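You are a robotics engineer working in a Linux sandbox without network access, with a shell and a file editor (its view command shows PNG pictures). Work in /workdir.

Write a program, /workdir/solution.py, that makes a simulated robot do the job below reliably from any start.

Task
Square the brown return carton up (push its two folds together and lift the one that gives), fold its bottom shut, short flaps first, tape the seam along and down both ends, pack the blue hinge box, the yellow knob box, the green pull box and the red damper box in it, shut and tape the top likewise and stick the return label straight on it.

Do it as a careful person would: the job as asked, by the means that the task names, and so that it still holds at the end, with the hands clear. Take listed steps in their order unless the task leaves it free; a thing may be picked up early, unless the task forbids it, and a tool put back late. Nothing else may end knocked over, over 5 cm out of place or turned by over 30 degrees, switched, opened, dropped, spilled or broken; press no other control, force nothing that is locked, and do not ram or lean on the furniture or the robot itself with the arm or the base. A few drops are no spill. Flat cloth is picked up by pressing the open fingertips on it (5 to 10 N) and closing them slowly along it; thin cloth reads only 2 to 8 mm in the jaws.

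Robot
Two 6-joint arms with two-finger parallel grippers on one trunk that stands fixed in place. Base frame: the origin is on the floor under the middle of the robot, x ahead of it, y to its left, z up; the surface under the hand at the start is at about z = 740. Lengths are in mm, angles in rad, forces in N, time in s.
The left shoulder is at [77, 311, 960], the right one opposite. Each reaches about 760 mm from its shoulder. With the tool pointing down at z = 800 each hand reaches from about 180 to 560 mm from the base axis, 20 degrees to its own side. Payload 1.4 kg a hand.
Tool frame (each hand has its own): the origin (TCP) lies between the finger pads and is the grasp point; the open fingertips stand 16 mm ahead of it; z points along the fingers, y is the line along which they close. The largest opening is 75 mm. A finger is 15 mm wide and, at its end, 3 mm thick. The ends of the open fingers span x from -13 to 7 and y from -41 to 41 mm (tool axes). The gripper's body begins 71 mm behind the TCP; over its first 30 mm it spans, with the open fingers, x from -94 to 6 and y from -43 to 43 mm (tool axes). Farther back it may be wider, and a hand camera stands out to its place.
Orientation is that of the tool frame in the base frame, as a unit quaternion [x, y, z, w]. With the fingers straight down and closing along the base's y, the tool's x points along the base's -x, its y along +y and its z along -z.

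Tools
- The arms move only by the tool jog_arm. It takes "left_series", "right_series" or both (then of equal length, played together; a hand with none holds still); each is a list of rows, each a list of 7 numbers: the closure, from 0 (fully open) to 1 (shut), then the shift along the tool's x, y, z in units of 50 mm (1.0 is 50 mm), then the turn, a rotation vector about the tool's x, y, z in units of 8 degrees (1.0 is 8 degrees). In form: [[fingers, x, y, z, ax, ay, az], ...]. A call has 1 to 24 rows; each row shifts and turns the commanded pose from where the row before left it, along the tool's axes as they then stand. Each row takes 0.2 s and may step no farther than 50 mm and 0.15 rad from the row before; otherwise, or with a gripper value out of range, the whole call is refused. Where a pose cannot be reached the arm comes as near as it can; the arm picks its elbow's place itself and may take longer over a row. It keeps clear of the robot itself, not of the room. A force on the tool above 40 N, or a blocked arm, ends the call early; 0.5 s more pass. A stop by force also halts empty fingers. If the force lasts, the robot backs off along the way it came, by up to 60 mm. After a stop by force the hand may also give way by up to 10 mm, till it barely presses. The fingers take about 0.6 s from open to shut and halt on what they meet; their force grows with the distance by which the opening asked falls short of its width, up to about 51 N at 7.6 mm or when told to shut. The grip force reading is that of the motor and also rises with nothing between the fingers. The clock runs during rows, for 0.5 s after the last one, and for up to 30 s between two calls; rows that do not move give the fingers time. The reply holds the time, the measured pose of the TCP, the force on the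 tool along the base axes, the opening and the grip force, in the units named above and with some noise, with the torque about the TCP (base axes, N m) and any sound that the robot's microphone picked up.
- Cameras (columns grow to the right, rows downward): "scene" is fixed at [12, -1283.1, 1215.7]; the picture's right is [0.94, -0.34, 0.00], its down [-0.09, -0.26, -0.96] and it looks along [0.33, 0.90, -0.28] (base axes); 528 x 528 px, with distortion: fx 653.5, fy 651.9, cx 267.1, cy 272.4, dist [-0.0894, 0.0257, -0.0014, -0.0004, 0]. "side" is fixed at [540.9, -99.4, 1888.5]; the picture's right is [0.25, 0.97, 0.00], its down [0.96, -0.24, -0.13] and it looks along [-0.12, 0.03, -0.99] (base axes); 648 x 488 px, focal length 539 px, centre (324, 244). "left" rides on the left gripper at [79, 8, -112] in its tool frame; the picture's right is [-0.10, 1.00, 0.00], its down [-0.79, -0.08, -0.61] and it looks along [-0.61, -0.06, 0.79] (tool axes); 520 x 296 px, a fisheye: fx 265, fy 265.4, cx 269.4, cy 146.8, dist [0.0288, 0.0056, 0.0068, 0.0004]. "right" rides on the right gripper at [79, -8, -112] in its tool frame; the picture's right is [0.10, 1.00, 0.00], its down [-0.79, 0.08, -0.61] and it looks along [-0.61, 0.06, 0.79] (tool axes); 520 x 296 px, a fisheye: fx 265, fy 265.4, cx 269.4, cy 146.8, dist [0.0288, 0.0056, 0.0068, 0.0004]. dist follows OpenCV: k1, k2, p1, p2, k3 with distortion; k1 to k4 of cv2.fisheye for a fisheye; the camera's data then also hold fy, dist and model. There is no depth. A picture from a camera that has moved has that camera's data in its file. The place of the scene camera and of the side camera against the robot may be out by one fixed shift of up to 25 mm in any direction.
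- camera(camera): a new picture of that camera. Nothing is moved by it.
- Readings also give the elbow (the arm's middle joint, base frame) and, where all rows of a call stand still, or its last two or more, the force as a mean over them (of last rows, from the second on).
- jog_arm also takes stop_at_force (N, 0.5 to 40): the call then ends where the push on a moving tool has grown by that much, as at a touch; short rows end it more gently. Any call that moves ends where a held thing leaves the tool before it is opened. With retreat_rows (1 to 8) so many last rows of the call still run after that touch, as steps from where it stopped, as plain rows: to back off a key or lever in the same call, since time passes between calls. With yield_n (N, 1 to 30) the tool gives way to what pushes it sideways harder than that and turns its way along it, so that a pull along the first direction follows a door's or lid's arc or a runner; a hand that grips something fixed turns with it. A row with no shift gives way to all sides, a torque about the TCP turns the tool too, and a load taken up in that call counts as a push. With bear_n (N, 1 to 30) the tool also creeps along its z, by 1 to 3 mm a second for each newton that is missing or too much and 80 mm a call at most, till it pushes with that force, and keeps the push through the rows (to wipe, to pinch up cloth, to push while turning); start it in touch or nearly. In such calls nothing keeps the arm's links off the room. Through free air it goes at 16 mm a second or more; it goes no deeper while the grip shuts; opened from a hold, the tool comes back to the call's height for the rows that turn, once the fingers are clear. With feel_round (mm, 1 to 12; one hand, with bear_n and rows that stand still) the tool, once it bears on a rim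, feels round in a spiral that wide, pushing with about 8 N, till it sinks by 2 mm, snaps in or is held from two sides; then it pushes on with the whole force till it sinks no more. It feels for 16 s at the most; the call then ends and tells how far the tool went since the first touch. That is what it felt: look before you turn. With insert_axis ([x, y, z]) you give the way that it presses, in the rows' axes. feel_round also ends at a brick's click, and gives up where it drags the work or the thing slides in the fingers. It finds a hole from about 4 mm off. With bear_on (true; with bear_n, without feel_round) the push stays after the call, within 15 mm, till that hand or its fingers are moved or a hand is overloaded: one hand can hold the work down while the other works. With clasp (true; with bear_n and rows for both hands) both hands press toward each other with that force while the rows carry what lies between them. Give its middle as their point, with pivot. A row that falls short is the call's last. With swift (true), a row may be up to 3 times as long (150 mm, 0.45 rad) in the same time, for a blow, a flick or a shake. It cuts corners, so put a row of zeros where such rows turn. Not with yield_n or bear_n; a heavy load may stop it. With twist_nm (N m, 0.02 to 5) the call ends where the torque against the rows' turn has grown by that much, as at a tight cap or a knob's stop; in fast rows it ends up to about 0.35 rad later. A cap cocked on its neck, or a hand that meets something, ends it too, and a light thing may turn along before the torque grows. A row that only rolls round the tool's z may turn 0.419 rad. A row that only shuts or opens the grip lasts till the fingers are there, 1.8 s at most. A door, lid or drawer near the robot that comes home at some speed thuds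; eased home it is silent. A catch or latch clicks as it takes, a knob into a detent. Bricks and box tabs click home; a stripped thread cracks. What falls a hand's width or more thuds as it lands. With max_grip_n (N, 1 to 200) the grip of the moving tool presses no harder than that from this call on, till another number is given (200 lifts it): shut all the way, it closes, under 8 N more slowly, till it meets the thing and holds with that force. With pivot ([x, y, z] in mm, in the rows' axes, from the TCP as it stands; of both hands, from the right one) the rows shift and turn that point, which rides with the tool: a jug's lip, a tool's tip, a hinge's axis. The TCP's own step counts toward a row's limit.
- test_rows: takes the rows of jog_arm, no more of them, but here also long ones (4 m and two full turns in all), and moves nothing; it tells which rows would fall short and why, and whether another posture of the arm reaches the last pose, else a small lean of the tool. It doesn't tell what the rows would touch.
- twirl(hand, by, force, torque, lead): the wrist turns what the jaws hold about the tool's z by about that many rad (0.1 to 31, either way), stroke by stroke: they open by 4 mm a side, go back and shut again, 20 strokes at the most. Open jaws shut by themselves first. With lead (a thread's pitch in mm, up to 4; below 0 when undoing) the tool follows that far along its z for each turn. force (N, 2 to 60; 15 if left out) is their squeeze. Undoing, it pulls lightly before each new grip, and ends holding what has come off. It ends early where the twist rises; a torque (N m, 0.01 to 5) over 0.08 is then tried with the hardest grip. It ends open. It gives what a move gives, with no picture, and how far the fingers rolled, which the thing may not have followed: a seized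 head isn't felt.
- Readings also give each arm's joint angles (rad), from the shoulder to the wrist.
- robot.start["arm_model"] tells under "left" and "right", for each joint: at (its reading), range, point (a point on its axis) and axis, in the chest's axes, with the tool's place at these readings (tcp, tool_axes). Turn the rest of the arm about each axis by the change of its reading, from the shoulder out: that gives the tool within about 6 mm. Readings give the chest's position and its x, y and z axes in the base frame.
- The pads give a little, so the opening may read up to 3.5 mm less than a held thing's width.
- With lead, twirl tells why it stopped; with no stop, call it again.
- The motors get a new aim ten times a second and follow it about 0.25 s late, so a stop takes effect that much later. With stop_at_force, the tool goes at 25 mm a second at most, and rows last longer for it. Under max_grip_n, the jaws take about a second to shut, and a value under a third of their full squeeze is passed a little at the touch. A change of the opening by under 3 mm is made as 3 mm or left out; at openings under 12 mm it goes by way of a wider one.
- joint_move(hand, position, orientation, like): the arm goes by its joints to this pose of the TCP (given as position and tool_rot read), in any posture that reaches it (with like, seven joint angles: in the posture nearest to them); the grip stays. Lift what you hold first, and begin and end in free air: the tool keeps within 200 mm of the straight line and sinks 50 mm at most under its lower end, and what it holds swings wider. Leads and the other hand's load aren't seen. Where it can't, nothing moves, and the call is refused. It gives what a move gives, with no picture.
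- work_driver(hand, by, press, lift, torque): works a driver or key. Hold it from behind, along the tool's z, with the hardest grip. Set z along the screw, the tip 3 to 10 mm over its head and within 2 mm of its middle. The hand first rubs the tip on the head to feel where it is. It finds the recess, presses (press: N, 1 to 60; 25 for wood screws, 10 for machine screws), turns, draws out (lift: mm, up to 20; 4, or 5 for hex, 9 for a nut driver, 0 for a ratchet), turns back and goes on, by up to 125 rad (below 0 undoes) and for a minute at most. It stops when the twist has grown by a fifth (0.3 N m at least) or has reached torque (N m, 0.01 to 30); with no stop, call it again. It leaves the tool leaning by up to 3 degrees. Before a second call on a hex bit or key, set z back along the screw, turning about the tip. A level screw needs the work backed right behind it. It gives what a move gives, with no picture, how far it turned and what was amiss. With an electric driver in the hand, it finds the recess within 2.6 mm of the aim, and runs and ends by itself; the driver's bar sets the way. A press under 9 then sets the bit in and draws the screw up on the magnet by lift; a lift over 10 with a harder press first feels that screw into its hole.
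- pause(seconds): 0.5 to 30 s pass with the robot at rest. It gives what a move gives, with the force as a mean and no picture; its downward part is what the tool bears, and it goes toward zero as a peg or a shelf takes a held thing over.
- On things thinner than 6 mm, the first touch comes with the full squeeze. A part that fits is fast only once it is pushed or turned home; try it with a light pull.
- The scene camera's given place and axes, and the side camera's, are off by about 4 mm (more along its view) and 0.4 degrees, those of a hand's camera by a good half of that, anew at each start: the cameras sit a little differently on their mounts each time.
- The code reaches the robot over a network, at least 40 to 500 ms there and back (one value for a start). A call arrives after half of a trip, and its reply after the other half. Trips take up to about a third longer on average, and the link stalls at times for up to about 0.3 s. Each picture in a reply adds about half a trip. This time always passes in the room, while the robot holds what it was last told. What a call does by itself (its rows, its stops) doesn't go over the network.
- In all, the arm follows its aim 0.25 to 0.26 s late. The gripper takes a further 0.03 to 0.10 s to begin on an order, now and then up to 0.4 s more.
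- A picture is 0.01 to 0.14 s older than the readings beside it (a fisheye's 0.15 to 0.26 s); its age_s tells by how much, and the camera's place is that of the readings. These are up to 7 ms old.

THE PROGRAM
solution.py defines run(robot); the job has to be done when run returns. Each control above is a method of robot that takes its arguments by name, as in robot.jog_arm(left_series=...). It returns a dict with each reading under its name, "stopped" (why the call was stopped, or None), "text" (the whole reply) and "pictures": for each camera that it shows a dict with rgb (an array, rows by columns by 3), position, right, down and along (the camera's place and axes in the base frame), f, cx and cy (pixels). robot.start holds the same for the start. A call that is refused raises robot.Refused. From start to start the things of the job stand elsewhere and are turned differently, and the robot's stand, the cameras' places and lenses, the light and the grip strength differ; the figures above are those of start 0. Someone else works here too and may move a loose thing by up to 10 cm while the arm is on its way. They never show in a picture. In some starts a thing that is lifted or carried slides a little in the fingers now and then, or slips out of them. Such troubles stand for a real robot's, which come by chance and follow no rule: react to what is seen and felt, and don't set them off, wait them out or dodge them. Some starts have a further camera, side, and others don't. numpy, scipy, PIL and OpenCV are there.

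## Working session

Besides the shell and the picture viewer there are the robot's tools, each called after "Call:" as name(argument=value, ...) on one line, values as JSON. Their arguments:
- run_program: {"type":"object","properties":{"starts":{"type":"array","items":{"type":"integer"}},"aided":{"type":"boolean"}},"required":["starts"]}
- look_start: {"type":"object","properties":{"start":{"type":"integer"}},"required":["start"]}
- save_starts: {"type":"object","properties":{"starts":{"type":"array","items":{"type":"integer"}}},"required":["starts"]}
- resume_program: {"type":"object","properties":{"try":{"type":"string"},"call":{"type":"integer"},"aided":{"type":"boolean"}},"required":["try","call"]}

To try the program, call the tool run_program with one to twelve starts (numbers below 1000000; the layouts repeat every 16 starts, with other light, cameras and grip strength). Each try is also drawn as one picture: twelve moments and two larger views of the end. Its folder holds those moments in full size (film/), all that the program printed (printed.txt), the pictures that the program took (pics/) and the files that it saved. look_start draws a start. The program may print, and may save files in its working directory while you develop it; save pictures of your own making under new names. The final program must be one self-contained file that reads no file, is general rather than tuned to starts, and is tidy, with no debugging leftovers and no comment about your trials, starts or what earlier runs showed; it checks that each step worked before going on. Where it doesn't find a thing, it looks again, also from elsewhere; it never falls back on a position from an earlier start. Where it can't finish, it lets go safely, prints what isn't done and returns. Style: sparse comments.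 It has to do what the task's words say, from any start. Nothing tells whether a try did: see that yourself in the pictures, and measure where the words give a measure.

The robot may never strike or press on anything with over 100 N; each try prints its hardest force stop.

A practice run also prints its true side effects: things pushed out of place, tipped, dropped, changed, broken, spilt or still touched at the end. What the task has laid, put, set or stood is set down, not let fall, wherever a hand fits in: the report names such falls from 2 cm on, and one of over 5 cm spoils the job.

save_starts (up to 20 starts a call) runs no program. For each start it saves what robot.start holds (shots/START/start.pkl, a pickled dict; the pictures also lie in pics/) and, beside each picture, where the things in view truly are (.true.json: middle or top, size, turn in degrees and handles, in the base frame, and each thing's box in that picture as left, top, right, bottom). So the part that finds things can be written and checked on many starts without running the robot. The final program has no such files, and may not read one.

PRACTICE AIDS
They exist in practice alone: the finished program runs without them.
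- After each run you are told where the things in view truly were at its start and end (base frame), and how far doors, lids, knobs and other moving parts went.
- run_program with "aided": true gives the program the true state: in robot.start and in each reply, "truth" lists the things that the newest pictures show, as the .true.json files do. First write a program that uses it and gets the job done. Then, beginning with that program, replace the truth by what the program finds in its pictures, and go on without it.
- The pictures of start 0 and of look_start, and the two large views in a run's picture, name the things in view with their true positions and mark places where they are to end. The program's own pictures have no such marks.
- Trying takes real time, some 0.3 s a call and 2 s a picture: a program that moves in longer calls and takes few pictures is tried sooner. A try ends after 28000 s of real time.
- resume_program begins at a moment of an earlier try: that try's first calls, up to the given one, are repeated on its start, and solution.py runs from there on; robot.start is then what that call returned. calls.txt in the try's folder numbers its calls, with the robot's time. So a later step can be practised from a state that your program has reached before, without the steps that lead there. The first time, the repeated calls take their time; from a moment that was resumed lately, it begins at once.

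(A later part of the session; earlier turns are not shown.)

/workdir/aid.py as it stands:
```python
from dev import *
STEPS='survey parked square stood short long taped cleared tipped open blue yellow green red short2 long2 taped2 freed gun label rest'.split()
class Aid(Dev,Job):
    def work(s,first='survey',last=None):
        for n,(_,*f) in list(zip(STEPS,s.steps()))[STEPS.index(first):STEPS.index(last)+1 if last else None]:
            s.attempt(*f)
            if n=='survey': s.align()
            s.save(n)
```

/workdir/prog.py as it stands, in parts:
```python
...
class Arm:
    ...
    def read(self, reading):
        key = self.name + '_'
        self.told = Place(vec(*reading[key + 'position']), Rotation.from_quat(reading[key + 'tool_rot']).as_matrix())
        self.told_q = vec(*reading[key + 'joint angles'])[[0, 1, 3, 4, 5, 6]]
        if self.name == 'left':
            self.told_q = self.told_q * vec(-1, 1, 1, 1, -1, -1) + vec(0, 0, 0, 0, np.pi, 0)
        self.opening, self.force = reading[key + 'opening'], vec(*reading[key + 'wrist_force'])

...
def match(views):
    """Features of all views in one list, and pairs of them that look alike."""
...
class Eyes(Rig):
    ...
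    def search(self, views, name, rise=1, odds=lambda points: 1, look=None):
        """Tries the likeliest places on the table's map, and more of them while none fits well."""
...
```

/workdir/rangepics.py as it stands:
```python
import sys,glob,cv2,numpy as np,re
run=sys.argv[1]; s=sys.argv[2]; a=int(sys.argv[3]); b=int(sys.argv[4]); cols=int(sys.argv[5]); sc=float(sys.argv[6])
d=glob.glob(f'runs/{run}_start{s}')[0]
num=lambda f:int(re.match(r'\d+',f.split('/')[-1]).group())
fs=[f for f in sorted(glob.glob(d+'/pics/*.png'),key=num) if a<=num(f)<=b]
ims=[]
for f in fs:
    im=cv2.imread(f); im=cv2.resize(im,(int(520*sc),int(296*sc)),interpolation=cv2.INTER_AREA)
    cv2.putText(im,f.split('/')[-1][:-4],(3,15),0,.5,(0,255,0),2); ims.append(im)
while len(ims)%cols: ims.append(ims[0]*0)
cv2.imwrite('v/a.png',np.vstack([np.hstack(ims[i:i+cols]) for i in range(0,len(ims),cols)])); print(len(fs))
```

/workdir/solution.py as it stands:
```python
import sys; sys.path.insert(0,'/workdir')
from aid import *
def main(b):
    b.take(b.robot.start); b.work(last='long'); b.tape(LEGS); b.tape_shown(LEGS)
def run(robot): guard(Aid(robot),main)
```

```bash
cd /workdir && cp final.py solution.py; grep -n "tape spot" -A45 runs/144_start161/log.txt | cut -c1-230; echo; grep -n "CHECKPOINT parked" -A50 runs/144_start162/log.txt | cut -c1-230
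```

```text
56:[352 667s] tape spot [437 -85 740] 6.000000000000001 33 38
57-[352 667s] off [3.5 1.9 0.6]
58-[364 682s] found gun [ 352 -397  -80] err [ 2 -1  1] q86 up [  0   0 100] tilt 0
59-[367 688s] found gun hover [ 353 -396  -80] err [4 0 1] q80
60-[371 693s] gun r [ 324 -345  762] miss [2 1 0] [0 0 0] F [0 0 0] o 22
61-[377 703s] hub 8370 0.01
62-[380 712s] flattened l [429 -67 911] miss [10 -6 10] [-2 -2  0] F [-1  2 20] o 36
63-[381 712s]  carton [362 -92 866] yaw -84 tilt 90 | bb 90 bt 2 fb 90 lb 94 lw 92 rb 94 rw 92 | red tape gun [ 467 -298 1089] -84.8 90
64-[388 720s] roller [  -1 -130  -60] [-128  -58   80  -90    0] [ 1.3 -0.1 -0.2] [0. 0. 0.]
65-[389 724s]  heard: rip, rip, rip
66-[389 724s] stroke 20 [ -3 -94   6]
67-[390 724s]  carton [363 -92 866] yaw -84 tilt 90 | bb 90 bt 2 fb 90 lb 95 lw 92 rb 94 rw 92
68-[392 726s] roller [ -3 -94   6] [-90  12  78   0   9] [1.8 0.2 0. ] [0. 0. 0.]
69-[393 727s]  heard: rip
70-[395 729s]  heard: rip
71-[395 729s] roller [ -1 -70   6] [-70  12  70   0  12] [2.4 0.6 0. ] [0. 0. 0.]
72-[399 737s]  heard: rip
73-[401 739s]  heard: rip
74-[403 740s]  heard: rip
75-[405 742s]  heard: rip
76-[407 744s]  heard: rip
77-[410 746s]  heard: rip
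78-[412 748s]  heard: rip
79-[414 750s]  heard: rip
80-[416 752s]  heard: rip
81-[426 760s] roller [  1 130  -1] [130   0  15  90   0] [ 0.3 -0.6 -0.9] [0. 0. 0.]
82-[431 765s] roller [ -1 131 -19] [130 -20   0  90   0] [ 0.3 -0.4 -0.7] [0. 0. 0.]
83-[431 765s] hold [18. 10.  0.] [ 44 -35 -83]
84-[437 774s] hold l [452 -71 915] miss [5 0 6] [ 0 -1  0] F [ 0 -1 10] o 0
85-[438 774s]  carton [361 -92 866] yaw -84 tilt 90 | bb 90 bt 2 fb 90 lb 95 lw 92 rb 94 rw 92 | red tape gun [413 184 961] -84.8 91
86-[441 776s]  heard: rip
87-[445 780s]  heard: rip
88-[448 783s]  heard: rip
89-[452 786s] roller [  1 129 -61] [126 -58   0  90   0] [ 0.6 -0.4 -1.1] [3.9 0.  0. ]
90-[452 786s] hold l [457 -71 915] miss [0 0 6] [ 0  0 -1] F [-2 -2 10] o 0
91-[453 786s]  carton [365 -92 866] yaw -84 tilt 90 | bb 90 bt 4 fb 90 ft -1 lb 95 lw 92 rb 94 rw 92 | red tape gun [412 182 921] -83.8 91
92-[457 797s]  heard: snap
93-[484 845s] shell [441 -82   6   3  93  95  91  94] err [0 0 0 1 3 0 1 0] q57
94-[484 845s] tape [100 100 100]

8:[142 222s] CHECKPOINT parked
9-[156 249s] found carton [472 157 -81] err [-1  0  0] q57
10-[161 267s] drag [484  82 -81] [505  80 -93] -150 0 0
11-[161 267s] dragged l [520 227 754] miss [-8  3 -5] [0 2 0] F [-7  0  5] o 0
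12-[161 267s] dragged r [477 -67 751] miss [20 -3 -2] [ 0 -4  0] F [2 1 9] o 0
13-[176 298s] found carton [506 152 -95] err [-1 -1  0] q60
14-[182 311s] found carton hover [508 150 -95] err [ 1 -3  0] q74
15-[189 322s] pin free 4.982640716767946
16-[190 323s] ledge 2.7732284532436324
17-[196 331s] floor 4.1438604994272055 1.0074226571882718
18-[196 331s] under r [383 -89 745] miss [0 1 0] [0 0 0] F [-2 -2  1] o 75
19-[197 333s] pin 4 0.0
20-[198 335s] pin 24 0.4
21-[199 338s] pin 44 0.6
22-[200 340s] pin 64 0.6
23-[201 342s] pin 84 0.6
24-[202 343s] pin 104 0.6
25-[204 348s] pin 110 -0.1
26-[205 349s] pin 130 -0.1
27-[206 349s]  carton [514 159 742] yaw -97 tilt 1 | fb -1 lw 132 rb 4 rw 132
28-[229 407s] shell [513 157  -6  -1  -2   1   0   2] err [-1  0  0  0 -2  1  0  2] q65
29-[230 410s] CHECKPOINT square
30-[233 419s] pinched r [417 151 919] miss [ -2  -3 -12] [-1  2  0] F [0 0 1] o 3
31-[258 467s] shell [436 -82   5  -1   3   1   2   2] err [3 1 0 0 2 1 1 1] q83
32-[259 477s] CHECKPOINT stood
33-[259 477s] off [2.7 2.3 0.3]
34-[264 492s] short l [425   0 863] miss [ 3 -2 -2] [-1  0  0] F [-1 -5  5] o 0
35-[264 492s] short r [ 443 -160  863] miss [ 0 -2 -1] [0 0 0] F [0 8 6] o 0
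36-[265 492s]  carton [357 -87 866] yaw -85 tilt 90 | bb 2 ft 1 lb 154 lw 88 rb 153 rw 88
37-[269 522s]  carton [357 -87 866] yaw -85 tilt 90 | bb 2 ft 1 lb 94 lw 89 rb 93 rw 89
38-[289 555s] shell [434 -82   5   0   2  94   2  93] err [0 0 0 1 1 1 2 0] q69
39-[290 558s] CHECKPOINT short
40-[290 558s] off [1.4 3.3 0.2]
41-[298 574s] astride l [494 -10 915] miss [1 0 1] [0 0 0] F [0 0 0] o 26
42-[298 574s] astride r [343 -45 974] miss [2 1 1] [0 0 0] F [-2 -1  0] o 0
43-[299 574s]  carton [356 -87 866] yaw -85 tilt 90 | bb 2 lb 94 lw 88 rb 93 rw 89
44-[318 590s] near l [495 -13 919] miss [-1  3 -3] [1 0 0] F [5 1 0] o 26
45-[318 590s] near r [425 -71 925] miss [-9 -2 -5] [-1  2  0] F [2 1 9] o 0
46-[319 590s]  carton [ 368 -105  866] yaw -80 tilt 90 | bb 2 fb 90 ft 2 lb 94 lw 89 rb 93 rw 89
47-[324 599s]  carton [356 -98 866] yaw -84 tilt 90 | bb 70 fb 91 ft 5 lb 94 lw 91 rb 96 rw 91
48-[326 602s] rolled l [477   3 955] miss [-2 -3  2] [ 0 -1 -1] F [-1  0 -1] o 22
49-[327 602s]  carton [357 -98 866] yaw -84 tilt 90 | bb 34 fb 91 ft 5 lb 94 lw 91 rb 97 rw 91
50-[330 610s] far l [452 -31 921] miss [-5 -4 -1] [-1  0 -1] F [ 0  2 11] o 0
51-[330 610s] far r [425 -70 923] miss [-9 -3 -2] [-1  2  0] F [ 0 -1 14] o 0
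52-[331 610s]  carton [356 -98 866] yaw -84 tilt 90 | bb 90 fb 91 ft 5 lb 94 lw 91 rb 97 rw 91
53-[335 625s]  carton [360 -98 866] yaw -84 tilt 90 | bb 53 fb 54 ft 2 lb 94 lw 91 rb 93 rw 91
54-[355 658s] shell [438 -90   7   0  55  92  53  92] err [ 2 -2  0 -1  1 -2 -1 -1] q58
55-[356 661s] CHECKPOINT long
56-[356 661s] tape spot [437 -85 740] 6.000000000000001 32 35
57-[356 661s] off [ 0.2 -5.3  0.7]
58-[368 675s] found gun [ 399 -405  -80] err [-1 -1  0] q90 up [  0   0 100] tilt 0
```

```bash
cd /workdir && ls runs/143_start162/pics/*.png | xargs -n1 basename | sort -n | tr '\n' ' '; ls runs/143_start162/film; grep -n -v "jog_arm\|camera\|pause" runs/143_start162/calls.txt | head -20; sed -n '235,330p' runs/143_start162/calls.txt | cut -c1-150
```

```text
000_left.png 000_right.png 000_scene.png 000_side.png 006_left.png 009_left.png 013_left.png 016_left.png 020_left.png 024_left.png 027_left.png 031_left.png 034_left.png 038_left.png 041_left.png 045_left.png 048_left.png 052_left.png 056_left.png 059_left.png 063_left.png 066_left.png 071_right.png 075_right.png 078_right.png 082_right.png 086_right.png 089_right.png 093_right.png 096_right.png 100_right.png 103_right.png 107_right.png 110_right.png 114_right.png 117_right.png 121_right.png 124_right.png 128_right.png 131_right.png 137_right.png 140_right.png 143_right.png 147_right.png 150_right.png 157_right.png 170_left.png 173_left.png 178_right.png 181_right.png 193_left.png 196_left.png 201_right.png 204_right.png 209_left.png 211_right.png 242_left.png 245_left.png 249_left.png 253_right.png 256_right.png 259_right.png 273_left.png 276_left.png 279_left.png 283_right.png 287_right.png 290_right.png 304_left.png 307_left.png 310_left.png 315_right.png 318_right.png 321_right.png 334_left.png 337_left.png 340_left.png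 344_right.png 347_right.png 351_right.png 355_left.png 358_left.png 361_left.png 364_left.png 369_right.png 372_right.png 375_right.png 378_right.png 383_left.png 386_left.png 389_left.png 392_left.png 395_left.png 399_right.png 402_right.png 405_right.png 408_right.png 412_right.png 427_left.png 430_left.png 433_left.png 437_right.png 440_right.png 443_right.png 448_left.png 451_left.png 454_left.png 457_left.png 461_right.png 464_right.png 467_right.png 470_right.png 475_left.png 478_left.png 481_left.png 484_left.png 487_left.png 491_right.png 494_right.png 497_right.png 500_right.png 503_right.png 512_left.png 515_left.png 518_left.png 522_right.png 525_right.png 528_right.png 533_left.png 536_left.png 539_left.png 542_left.png 546_right.png 549_right.png 552_right.png 555_right.png 560_left.png 563_left.png 566_left.png 569_left.png 572_left.png 576_right.png 579_right.png 582_right.png 585_right.png 588_right.png 592_right.png 595_right.png 598_right.png 601_right.png 604_right.png 608_right.png 00_0s.png
01_42s.png
02_67s.png
03_106s.png
04_179s.png
05_225s.png
06_323s.png
07_409s.png
08_595s.png
09_819s.png
10_921s.png
11_1079s.png
235 438.6 s pause
236 438.7 s camera
237 443.0 s jog_arm
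238 444.1 s pause
239 444.2 s camera
240 445.5 s jog_arm
241 446.6 s pause
242 446.7 s camera
243 450.6 s jog_arm
244 452.8 s jog_arm
245 453.9 s pause
246 454.0 s camera
247 455.5 s jog_arm
248 456.6 s pause
249 456.7 s camera
250 461.0 s jog_arm
251 462.1 s pause
252 462.2 s camera
253 472.1 s jog_arm
254 477.0 s jog_arm
255 479.0 s jog_arm
256 480.4 s jog_arm
257 481.2 s jog_arm
258 482.1 s jog_arm
259 483.2 s jog_arm
260 484.0 s jog_arm
261 485.8 s jog_arm
262 488.2 s jog_arm
263 491.6 s jog_arm
264 492.7 s pause
265 492.8 s camera
266 495.9 s jog_arm
267 497.0 s pause
268 497.1 s camera
269 499.6 s jog_arm
270 500.7 s pause
271 500.8 s camera
272 505.8 s jog_arm
273 509.7 s jog_arm
274 510.8 s pause
275 510.9 s camera
276 512.4 s jog_arm
277 513.5 s pause
278 513.6 s camera
279 518.3 s jog_arm
280 519.4 s pause
281 519.5 s camera
282 524.2 s jog_arm
283 527.2 s jog_arm
284 528.5 s jog_arm
285 533.7 s jog_arm
286 535.3 s jog_arm
287 560.9 s pause
288 563.8 s jog_arm
289 564.8 s jog_arm
290 569.0 s jog_arm
291 570.8 s jog_arm
292 572.0 s pause
293 572.0 s camera
294 576.4 s jog_arm
295 577.5 s pause
296 577.6 s camera
297 578.9 s jog_arm
298 580.0 s pause
299 580.1 s camera
300 583.8 s jog_arm
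301 586.1 s jog_arm
302 587.2 s pause
303 587.3 s camera
304 589.0 s jog_arm
305 590.1 s pause
306 590.2 s camera
307 594.7 s jog_arm
308 595.8 s pause
309 595.9 s camera
310 607.5 s jog_arm
311 611.6 s jog_arm
312 612.7 s pause
313 612.8 s camera
314 614.3 s jog_arm
315 615.4 s pause
316 615.5 s camera
317 618.4 s jog_arm
318 619.5 s pause
319 619.6 s camera
320 622.0 s jog_arm
321 623.1 s pause
322 623.2 s camera
323 626.9 s jog_arm
324 629.4 s jog_arm
325 630.5 s pause
326 630.6 s camera
327 632.1 s jog_arm
328 633.2 s pause
329 633.3 s camera
330 637.0 s jog_arm
```

```bash
cd /workdir && python3 rangepics.py 143 162 242 351 4 .78; cp v/a.png v/b.png; python3 - <<'E'
import cv2,numpy as np
d='runs/143_start162/film/'
ims=[cv2.imread(d+n) for n in ('07_409s.png','08_595s.png','09_819s.png')]
print([i.shape for i in ims])
cv2.imwrite('v/c.png',np.hstack(ims))
E
```

```text
24
[(400, 640, 3), (400, 640, 3), (400, 640, 3)]
```

View /workdir/v/b.png

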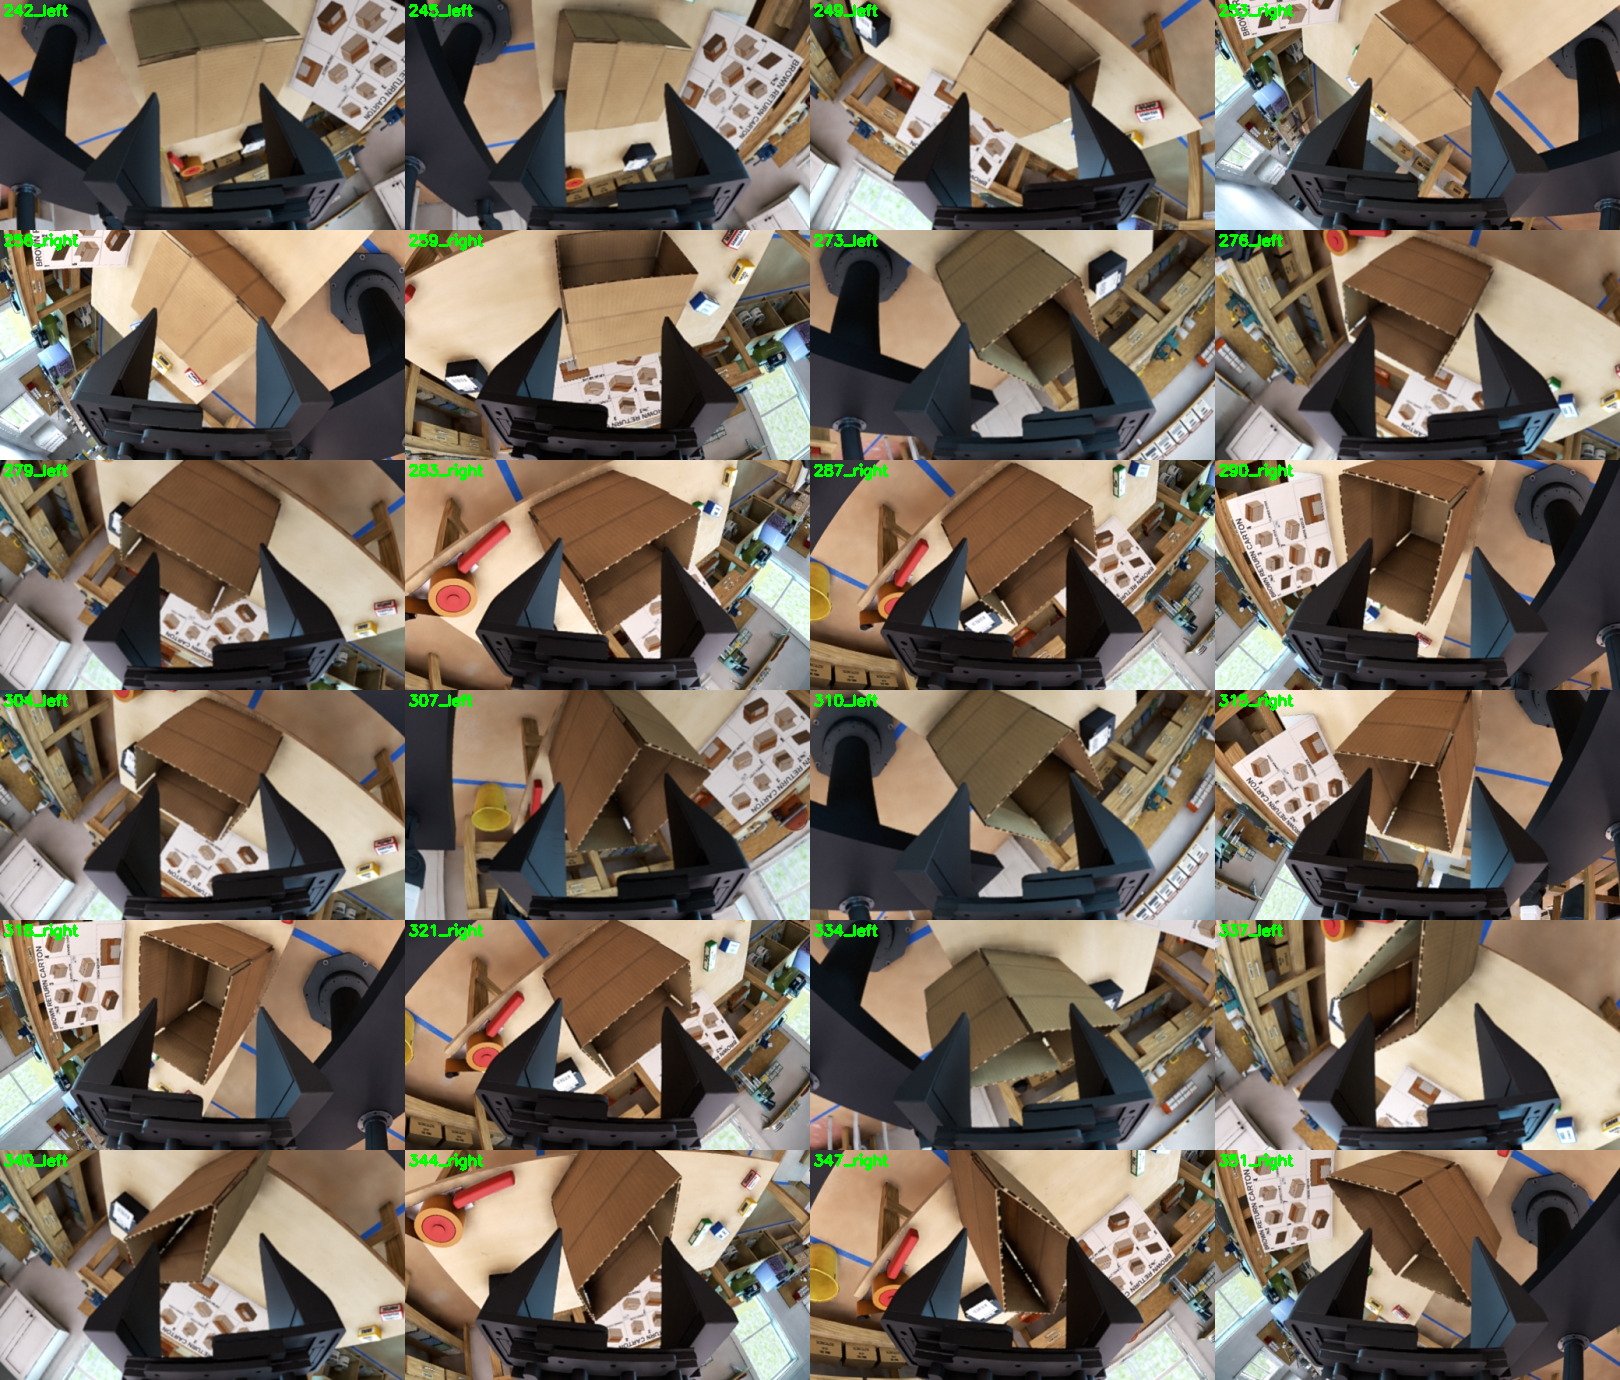

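View /workdir/v/c.png

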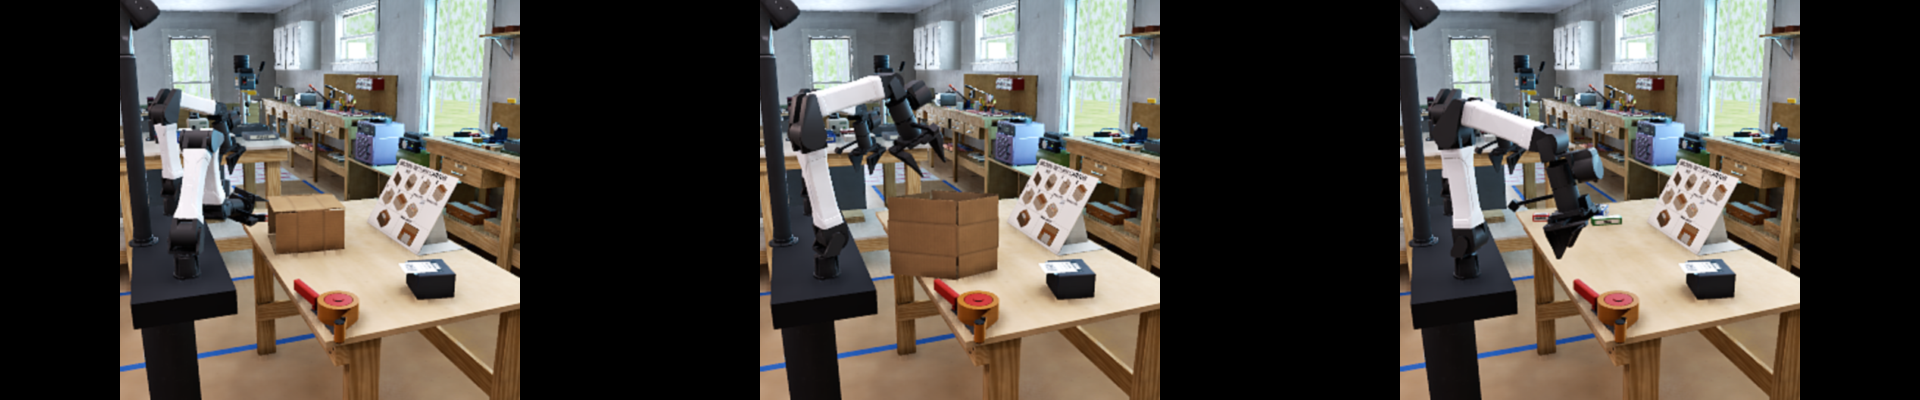

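```bash
cd /workdir && ls runs/144_start161/pics/*.png | xargs -n1 basename | sort -n | tail -32 | tr '\n' ' '; python3 - <<'E'
import cv2,numpy as np,glob,re
d='runs/143_start161/pics/'
names=['398_right','405_right','409_right','435_right','441_right','445_right','565_right','570_right','575_right','634_right','641_right','646_right','765_right','771_right','775_right','893_right','899_right','904_right']
ims=[]
for n in names:
    im=cv2.imread(d+n+'.png'); im=cv2.resize(im,None,fx=.6,fy=.6,interpolation=cv2.INTER_AREA)
    cv2.putText(im,n,(3,15),0,.5,(0,255,0),2); ims.append(im)
d='runs/144_start161/pics/'
fs=sorted(glob.glob(d+'*right.png'),key=lambda f:int(re.match(r'\d+',f.split('/')[-1]).group()))
for f in fs[-9:-3]:
    im=cv2.imread(f); im=cv2.resize(im,None,fx=.6,fy=.6,interpolation=cv2.INTER_AREA)
    cv2.putText(im,'ok '+f.split('/')[-1],(3,15),0,.5,(0,255,0),2); ims.append(im)
cv2.imwrite('v/a.png',np.vstack([np.hstack(ims[i:i+6]) for i in range(0,24,6)]))
E
grep -n "camera" runs/143_start161/calls.txt | awk '{print $1}' | cut -d: -f2 | tr '\n' ' '; cat runs/143_start161/pics/445_right.json
```

```text
325_right.png 336_scene.png 356_scene.png 361_scene.png 364_scene.png 368_scene.png 372_scene.png 376_left.png 379_left.png 382_left.png 386_right.png 389_right.png 393_right.png 397_right.png 400_right.png 403_right.png 406_right.png 409_right.png 416_right.png 420_right.png 424_scene.png 433_scene.png 482_scene.png 483_scene.png 497_scene.png 498_scene.png 512_left.png 515_left.png 519_left.png 523_right.png 526_right.png 529_right.png 5 8 11 14 17 20 23 26 29 32 35 38 41 44 47 50 53 56 60 63 66 69 72 75 78 81 84 87 90 93 96 99 102 105 108 111 115 118 121 125 128 133 144 147 151 154 164 167 171 174 178 180 210 213 216 220 223 226 238 241 244 248 251 254 266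 269 272 276 279 322 325 328 332 335 338 341 344 347 350 353 359 363 374 377 380 384 388 394 398 483 486 489 493 496 499 502 505 508 511 514 519 523 534 537 540 543 546 552 556 568 571 574 577 581 587 592 677 680 683 687 690 693 696 699 702 705 708 714 718 803 806 809 813 816 819 822 825 828 831 834 840 844 929 932 935 939 942 945 {"position": [372.9, -307.7, 1046.7], "right": [-0.0951, 0.9124, -0.3981], "down": [-0.6349, 0.2524, 0.7302], "along": [0.7666, 0.3223, 0.5553], "f": 265.0, "cx": 269.4, "cy": 146.8, "fy": 265.4, "dist": [0.0288, 0.0056, 0.0068, 0.0004], "model": "fisheye", "age_s": 0.158}
```

View /workdir/v/a.png

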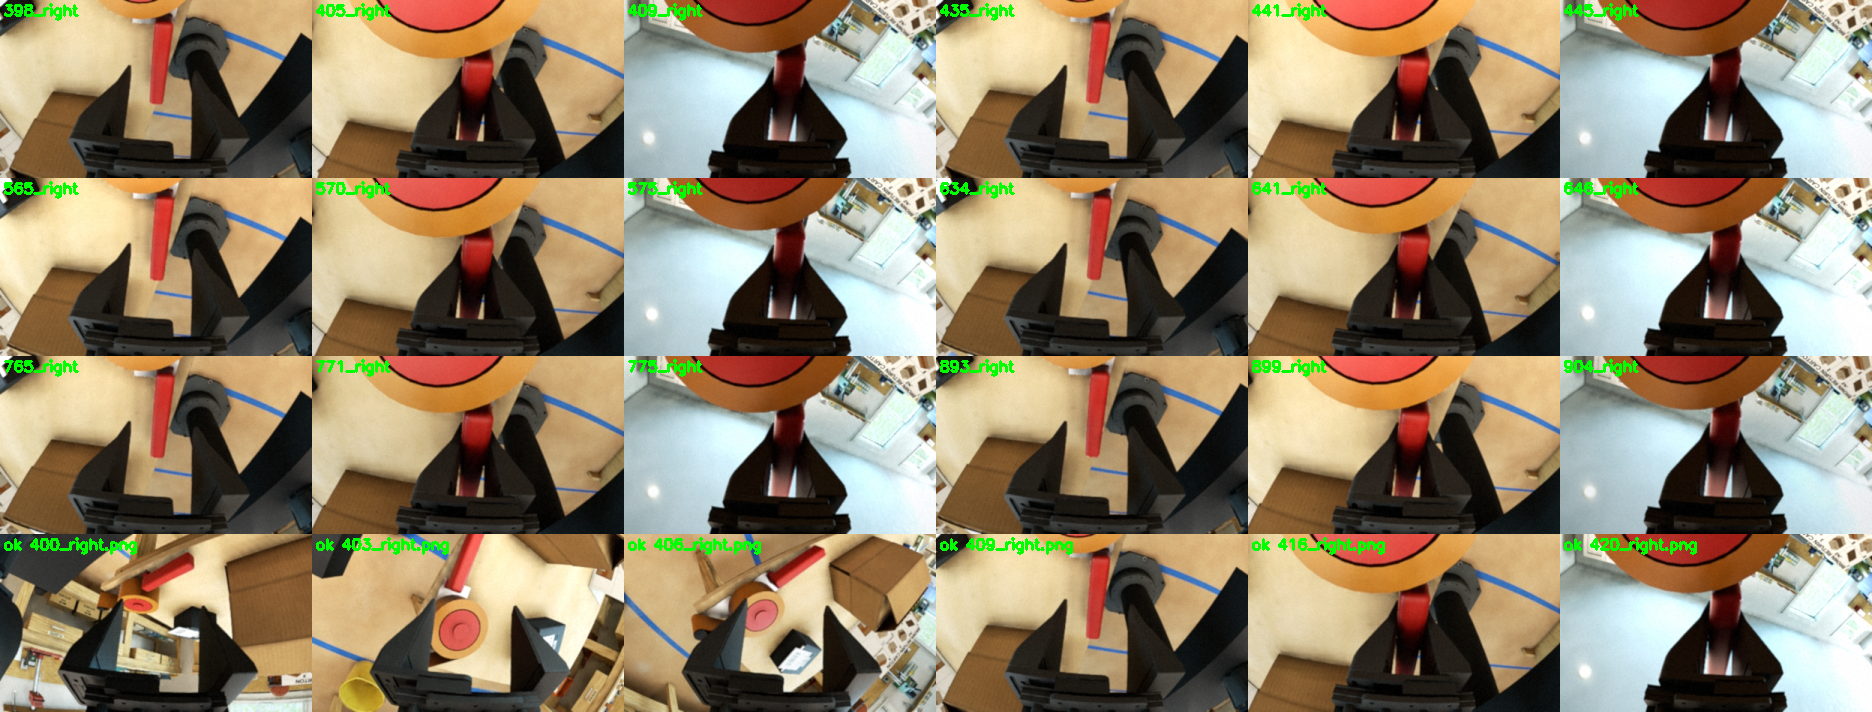

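```bash
cd /workdir && sed -n '396,416p' runs/143_start161/calls.txt | tr '\n' ';'; echo; python3 - <<'E'
import glob,re
for f in sorted(glob.glob('runs/1[2-4]*_start*/log.txt')):
    L=open(f).read().split('\n')
    try:
        a=next(i for i,l in enumerate(L) if 'CHECKPOINT square' in l); b=next(i for i,l in enumerate(L) if 'CHECKPOINT short' in l)
    except StopIteration: continue
    a0=max(i for i in range(a) if 'shell' in L[i])
    o=[]
    for l in L[a0:b]:
        m=re.search(r'shell \[([^\]]*)\] err \[([^\]]*)\]',l)
        if m: v=m.group(1).split(); e=m.group(2).split(); o.append(f'{v[3]}({int(v[3])-int(e[3])})')
        if ' off ' in l: o.append(l.split('off')[1].strip())
        if 'shifted l' in l: o.append('SHIFT')
        if 'ledge ' in l: o.append('RESQ')
    print(f[5:18],*o)
E
```

```text
396 740.3 s jog_arm;397 741.5 s pause;398 741.6 s camera;399 745.7 s jog_arm;400 748.2 s jog_arm;401 750.0 s jog_arm;402 751.3 s jog_arm;403 752.4 s jog_arm;404 753.4 s jog_arm;405 754.4 s jog_arm;406 755.5 s jog_arm;407 756.5 s jog_arm;408 757.5 s jog_arm;409 762.1 s jog_arm;410 763.0 s jog_arm;411 763.8 s jog_arm;412 764.6 s jog_arm;413 765.6 s jog_arm;414 766.4 s jog_arm;415 769.3 s jog_arm;416 773.4 s jog_arm;
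124_start100/ 2(2) 1(1) [5.4 1.4 0.3] 1(0)
124_start97/l 2(2) 2(2) [ 4.  -1.5  0.6] 2(1)
133_start101/ -1(-1) -1(-1) [ 3.4 -1.1  0. ] -1(-2)
133_start102/ 1(1) -2(-2) [-0.   2.6 -0.1] -1(-1)
133_start103/ 1(1) -1(0) [ 2.4 -2.2 -0. ] 0(0)
133_start104/ 1(1) -2(-1) [ 6.5 -1.2 -0.1] -1(-1)
133_start105/ -2(-1) -2(-3) [ 1.9  3.6 -0.1] -2(-2)
133_start107/ 2(2) 0(0) [2.4 2.6 0.1] 1(0)
133_start108/ 1(1) 1(1) [ 2.7 -2.3 -0.9] 1(1)
133_start109/ 0(1) 1(1) [ 2.7 -0.1  0.4] 2(2)
133_start110/ -2(-1) -2(-1) [3.3 1.8 0.1] -2(-2)
133_start111/ 2(2) 0(0) [ 0.7  3.1 -0.3] 0(0) [2.2 3.1 0.2] 0(0) [ 2.5  3.4 -0.3] 0(0)
133_start112/ 2(3) 1(1) [-1.9  0.3  0.1] 1(1)
136_start125/ 0(0) 0(1) [3.8 0.7 0.2] 1(1)
136_start126/ -2(-2) -2(-2) [2.5 1.5 0.4] -1(-1)
136_start127/ 0(0) -1(-1) [-5.7  5.9 -0.1] -1(-1)
136_start128/ 1(1) -1(0) [6.9 5.2 0.6] -2(0)
136_start129/ 2(2) 0(0) [1.4 1.7 0.1] 1(0)
136_start130/ 1(1) 0(-1) [-2.5  3.   0.3] 1(0)
136_start131/ 3(3) 1(0) [ 3.6  4.1 -0.1] 1(0)
136_start132/ 1(2) 1(1) [ 3.4  1.1 -0.5] 1(1)
136_start133/ 3(3) 1(1) [3.6 1.7 0.2] 0(1)
136_start134/ 2(2) -1(0) [3.8 2.8 0.4] -1(-2)
136_start135/ 3(3) 1(0) [-0.7  1.8 -0.2] 1(1)
136_start136/ 3(3) 1(1) [ 3.7 -0.1  0.2] 1(2)
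142_start149/ 0(0) -1(0) [0.  0.9 0.2] -1(-2)
142_start150/ 1(2) 0(0) [5.4 0.2 0.3] 0(-1)
142_start151/ 3(3) 0(0) [ 5.8 -0.7 -0.1] -1(-1)
142_start152/ 2(3) 1(0) [ 2.6  0.7 -0.3] 1(0)
142_start153/ 1(1) 1(1) [-0.2  2.5  0.3] 1(0)
142_start154/ 2(2) 0(1) [4.8 2.  0.8] 1(1)
142_start155/ 0(0) -1(-1) [ 4.8  1.9 -0.1] -1(-1)
142_start156/ 2(2) 2(2) [2.6 1.2 0.3] 2(2)
142_start157/ 1(1) 0(0) [ 3.5 -0.1  0.2] 1(0)
142_start158/ 2(2) 0(0) [-0.6 -0.5  0.3] 1(0)
142_start159/ -3(-3) -4(-4) [-4.   6.4  0. ] -1(-2)
142_start160/ 3(3) 1(1) [-0.1  1.1  0.6] 1(1)
144_start161/ 2(2) -1(-1) [5.2 4.2 0.1] 0(-1)
144_start162/ -1(-1) -1(-1) [2.7 2.3 0.3] 0(-1)
```

```bash
cd /workdir && cat src/b_arm.py | head -170; grep -n "def shell" -B12 -A28 src/e_things.py; grep -n "class Stance\|^Stance\|^SPRUNG\|^SHUT" -A3 src/e_things.py
```

```text
# ---------------------------------------------------------------- the arms

UPPER, FORE, WRIST, CRANK = 264, 252.2, 74.1, rad(13.76)
ROLL_POINT = vec(-44, 0, -166.3)
RANGE = rad(vec([-148, 173], [-88, 118], [2, 175], [-88, 88], [2, 178], [-118, 118]))
STIFFNESS = vec(80, 80, 80, 10, 10, 10)
BACKLASH = rad(vec(.25, .45, .52, .45, .45, .43))
FLEX = rad(vec(0, .04, .04, .33, .6, 0))
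TIP = vec(0, 0, 15)
OPENING = 75
HAND, FINGER_ENDS, FINGERS = slice(10, None), slice(10, 16), range(10, 20)
TABLE = 740

Chain = namedtuple('Chain', 'p R points axes')


class Arm:
    def __init__(self, name, reading):
        self.name, self.sign = name, 1 if name == 'left' else -1
        self.base = vec(*reading['chest position']) + vec(60, 300 * self.sign, 0)
        self.lens = vec(79, 8 * self.sign, -112)
        self.closure, self.adrift, self.pull = 0., False, NONE
        self.tune(np.zeros(21))
        self.hold()
        self.read(reading)
        self.rebase()

    def tune(self, faults):
        self.faults = faults
        self.offset, self.mount, self.optics, tilt, shift = np.split(faults, (6, 12, 16, 18))
        self.seat = Place(self.base + shift, spin(np.r_[tilt, 0]))

    def hold(self, weight=0, centre=NONE, balls=()):
        self.weight, self.centre, self.balls = weight, centre, np.reshape(balls, (-1, 4))
        self.laden = weight > 0

    def read(self, reading):
        key = self.name + '_'
        self.told = Place(vec(*reading[key + 'position']), Rotation.from_quat(reading[key + 'tool_rot']).as_matrix())
        self.told_q = vec(*reading[key + 'joint angles'])[[0, 1, 3, 4, 5, 6]]
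        if self.name == 'left':
            self.told_q = self.told_q * vec(-1, 1, 1, 1, -1, -1) + vec(0, 0, 0, 0, np.pi, 0)
        self.opening, self.force = reading[key + 'opening'], vec(*reading[key + 'wrist_force'])

    def rebase(self):
        self.sent, self.aim, self.aim_q, self.play = self.told, Aim(*self.pose), self.q, np.zeros(6)

    def chain(self, q, told=False):
        seat = Place(self.base, np.eye(3)) if told else self.seat
        q, (ahead, left, up) = np.moveaxis(q, -1, 0)[..., None], seat.R.T
        out, across = np.cos(q[0]) * ahead + np.sin(q[0]) * left, np.cos(q[0]) * left - np.sin(q[0]) * ahead
        upper, fore, wrist = (np.sin(a) * out + np.cos(a) * up for a in (q[1], q[1] + q[2] - CRANK, q[1] + q[2] + q[3]))
        points = np.cumsum([seat.p + 0 * out, 20 * out, UPPER * upper, FORE * fore, WRIST * wrist, 0 * out], 0)
        below = np.cross(across, wrist)
        z, flank = np.sin(q[4]) * wrist + np.cos(q[4]) * across, np.sin(q[4]) * across - np.cos(q[4]) * wrist
        R = np.stack([np.cos(q[5]) * below + np.sin(q[5]) * flank, np.cos(q[5]) * flank - np.sin(q[5]) * below, z], -1)
        axes = np.stack([up + 0 * out, across, across, across, below, z], -2)
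        return Chain(points[5] - R @ ROLL_POINT, R, np.moveaxis(points, 0, -2), axes)

    def joints(self, aim):
        w = self.seat.local(aim.tcp + aim.R @ ROLL_POINT)
        q0 = np.arctan2(w[1], w[0])
        c, s = np.cos(q0), np.sin(q0)
        L = vec([c, s, 0], [-s, c, 0], [0, 0, 1]) @ self.seat.R.T @ aim.R
        pitch = np.arctan2(-L[2, 2], L[0, 2])
        out, up = np.hypot(w[0], w[1]) - 20 - WRIST * np.cos(pitch), w[2] + WRIST * np.sin(pitch)
        d = np.hypot(out, up)
        lift, bend = np.arccos(np.clip([(d ** 2 + UPPER ** 2 - FORE ** 2) / (2 * d * UPPER),
                                        (d ** 2 - UPPER ** 2 - FORE ** 2) / (2 * UPPER * FORE)], -1, 1))
        q1, q2 = np.arctan2(out, up) - lift, bend + CRANK
        below = vec(-np.sin(pitch), 0, -np.cos(pitch)) @ L
        return vec(q0, q1, q2, wrap(pitch + np.pi / 2 - q1 - q2, 2 * np.pi), np.arccos(np.clip(L[1, 2], -1, 1)),
                   np.arctan2(-below[1], below[0]))

    def leeway(self, q):
        """Degrees left to a joint's end, a straight elbow or a locked wrist."""
        q = q - self.offset
        limits = RANGE + rad(vec([0, 0], [0, 0], [20, 0], [0, 0], [6, -6], [0, 0]))
        return deg(np.minimum(q - limits[:, 0], limits[:, 1] - q)).min(-1)

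    def reach(self, *aims):
        return min(self.leeway(self.joints(a)) for a in aims)

    def levers(self, chain, point):
        return np.cross(chain.axes, point - chain.points)

    def bearing(self, chain):
        return self.levers(chain, chain.p + chain.R @ self.centre)[:, 2] * self.weight / 1000

    def give(self, chain, aim):
        """How far the joints yield to the load and the aim's force."""
        levers = self.levers(chain, chain.p + chain.R @ aim.at)
        return (levers @ aim.force / 1000 + chain.axes @ aim.torque + self.bearing(chain)) / STIFFNESS

    def lead(self, aim):
        q = self.joints(aim)
        return q - self.error(q) + self.give(self.chain(q), aim)

    def eased(self):
        """The motors' pose with a long lead shortened by what the joints' friction bears; the arm stays put."""
        q = self.joints(Aim(*self.sent))
        chain = self.chain(q)
        up = self.levers(chain, chain.p)[:, 2]
        lead, soft = self.give(chain, self.aim) @ up, up / STIFFNESS
        if self.weight < GUN_WEIGHT or abs(lead) < 41:
            return self.sent
        return Place(*self.chain(q - 22 * np.sign(lead) * soft / (soft @ up))[:2])

    def row(self, step):
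        self.sent = Place(self.sent(step[:3] * 50), self.sent.R @ spin(rad(step[3:] * 8)))
        return [self.closure, *step.tolist()]

    def error(self, q):
        """True joint angles minus the motors' readings."""
        c = self.chain(q)
        links = [((c.points[1] + c.points[2]) / 2, 13.7, 1), ((c.points[2] + c.points[3]) / 2, 9.8, 2),
                 (c.points[4], 4.9, 3), (c.p + c.R @ vec(-45, 0, -100), 8.8, 5)]
        own = sum(self.levers(c, p)[:, 2] * weight * (np.arange(6) <= last) for p, weight, last in links) / 1000
        return self.offset - FLEX * (own + self.bearing(c))

    @property
    def q(self):
        return self.told_q + self.error(self.told_q)

    @property
    def pose(self):
        told, true = self.chain(self.told_q, True), self.chain(self.q)
        return Place(self.told.p + true.p - told.p, true.R @ told.R.T @ self.told.R)

    def command(self, aim):
        """The motors' pose that brings the soft, slack arm to aim."""
        q = self.joints(aim)
        change = q - self.aim_q
        most = np.maximum(1, np.abs(self.play) - np.abs(change) / rad(3))
        self.play = np.clip(self.play + change / rad(.25), -most, most)
        self.aim, self.aim_q = aim, q
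        q = self.lead(aim) + BACKLASH * self.play
        return Place(*self.chain(np.clip(q, RANGE[:, 0] + .005, RANGE[:, 1] - .005), True)[:2])

    def told_body(self, aim):
        """The arm's own balls where the robot takes them to be: at the motors' pose, which leads the true one."""
        centres, radii = self.body(self.joints(Aim(*self.chain(self.lead(aim), True)[:2])), 1)
        own = len(radii) - len(self.balls)
        return centres[:own], radii[:own]

    def compliance(self, point):
        levers = self.levers(self.chain(self.aim_q), point)
        return levers.T @ (levers / STIFFNESS[:, None]) / 1000

    def tipped(self, aim, angle):
        """The aim with the tool tipped away from the shoulder, which spares the wrist."""
        return aim._replace(R=turn(turn(Z, heading(aim.point - self.base)) @ Y, -angle) @ aim.R)

    def gaze(self, target, way, R):
        """The aim that has target that far from the camera, in the free part of its picture."""
        return Aim(target, R, self.lens + way * vec(-.45, -.045 * self.sign, .89))

    def body(self, q, closure=None):
        """Centres and radii of balls that cover the arm and what it holds."""
        gap = OPENING / 2 * (1 - (self.closure if closure is None else closure))
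        finger = [(0, 2, 10, 6), (-3, 3, -4, 10), (-10, 4, -24, 15), (-8, 6, -52, 15), (-34, 6, -52, 18)]
        hand = [(x, s * min(gap + y, 44 - r), z, r) for x, y, z, r in finger for s in (-1, 1)]
        hand += [(x, y, -92, 22) for x in (-15, -44, -73) for y in (-30, 0, 30)]
        hand += [(-44, 0, -128, 38), (-44, 0, -170, 42), (15, 0, -122, 14), (45, 0, -124, 14), (*self.lens - 9 * Z, 22)]
        hand = np.vstack([hand, self.balls])
        c = self.chain(q)
        shoulder, elbow, wrist = (c.points[..., i, :] for i in (1, 2, 3))
        fore = unit(wrist - elbow)
        top = np.cross(fore, c.axes[..., 1, :])
        links = [(shoulder + t * (elbow - shoulder), r) for t, r in ((.4, 36), (.7, 36), (1, 48))]
65-    """The frame on a flap's hinge: x is its outward normal, z runs to its edge."""
66-    R = rim.R @ turn(Z, side)
67-    return Place(rim.p + R @ (vec(HALF_L - CARD, 0, -CARD) if side % 180 else vec(HALF_W - CARD, 0, 0)),
68-                 R @ turn(Y, -angle))
69-
70-
71-# How the opened carton may be found: the height to its upper hinges, likely angles of the flaps there, likely shears.
72-Stance = namedtuple('Stance', 'height lying shorts longs shears', defaults=(False, (0,), (0,), (0,)))
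73-SHUT = False, (90,), (90,)
74-SPRUNG = Stance(LEGS, True, shears=(0, -20, -38, -54, -68, -80))
75-
76-
77:def shell(x, height, lying):
78-    """The squared carton's plates; x holds x, y, yaw, its shear and the angles of its upper flaps."""
79-    plates = [plate((-HALF_W, -HALF_L, 0), 2 * HALF_W * X, 2 * HALF_L * Y)] if height == BASE else []
80-    for side, angle in zip((FAR, LEFT, NEAR, RIGHT), x[4:]):
81-        out, half = (HALF_L, HALF_W) if side % 180 else (HALF_W, HALF_L)
82-        plates.append(place(0, 0, 0, side)(plate((out, -half, 0), 2 * half * Y, height * Z)))
83-        plates.append(flap(place(0, 0, height), side, angle)(plate((CARD, 4 - half, 0), 2 * (half - 4) * Y, FLAP * Z)))
84-    plates = np.array(plates) @ vec([cos(x[3]), sin(x[3]), 0], Y, Z)
85-    if lying:
86-        plates = plates @ turn(Y, 90) + vec((height + FLAP) / 2, 0, HALF_W * cos(x[3]))
87-    return place(x[0], x[1], TABLE, x[2])(plates)
88-
89-
90-class GunGrip:
91-    """A grip on the handle of the lying gun, with the camera toward its nose or its tail."""
92-
93-    def __init__(self, along, lean, to_nose):
94-        self.tool = Place(vec(along, -17, -7), down(180 * to_nose, lean))
95-        self.roller = self.tool.local(ROLLER)
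96-        self.load = GUN_WEIGHT, self.tool.local(vec(-6, -10, 0)), np.c_[self.tool.local(GUN_BALLS[:, :3]), GUN_BALLS[:, 3]]
97-
98-    def on(self, gun):
99-        return Aim(gun(self.tool.p), gun.R @ self.tool.R)
100-
101-    def rolling(self, top, y, z, steep, facing=0, force=0):
102-        """The roller at y, z over the seam; it presses down, or to the right as facing grows."""
103-        R = top.R @ turn(Z, -90) @ turn(Y, steep) @ turn(X, 90) @ self.tool.R
104-        return Aim(top(0, y, z), R, self.roller, top.R @ vec(0, -sin(facing), -cos(facing)) * force)
105-
72:Stance = namedtuple('Stance', 'height lying shorts longs shears', defaults=(False, (0,), (0,), (0,)))
73:SHUT = False, (90,), (90,)
74:SPRUNG = Stance(LEGS, True, shears=(0, -20, -38, -54, -68, -80))
75-
76-
77-def shell(x, height, lying):
```

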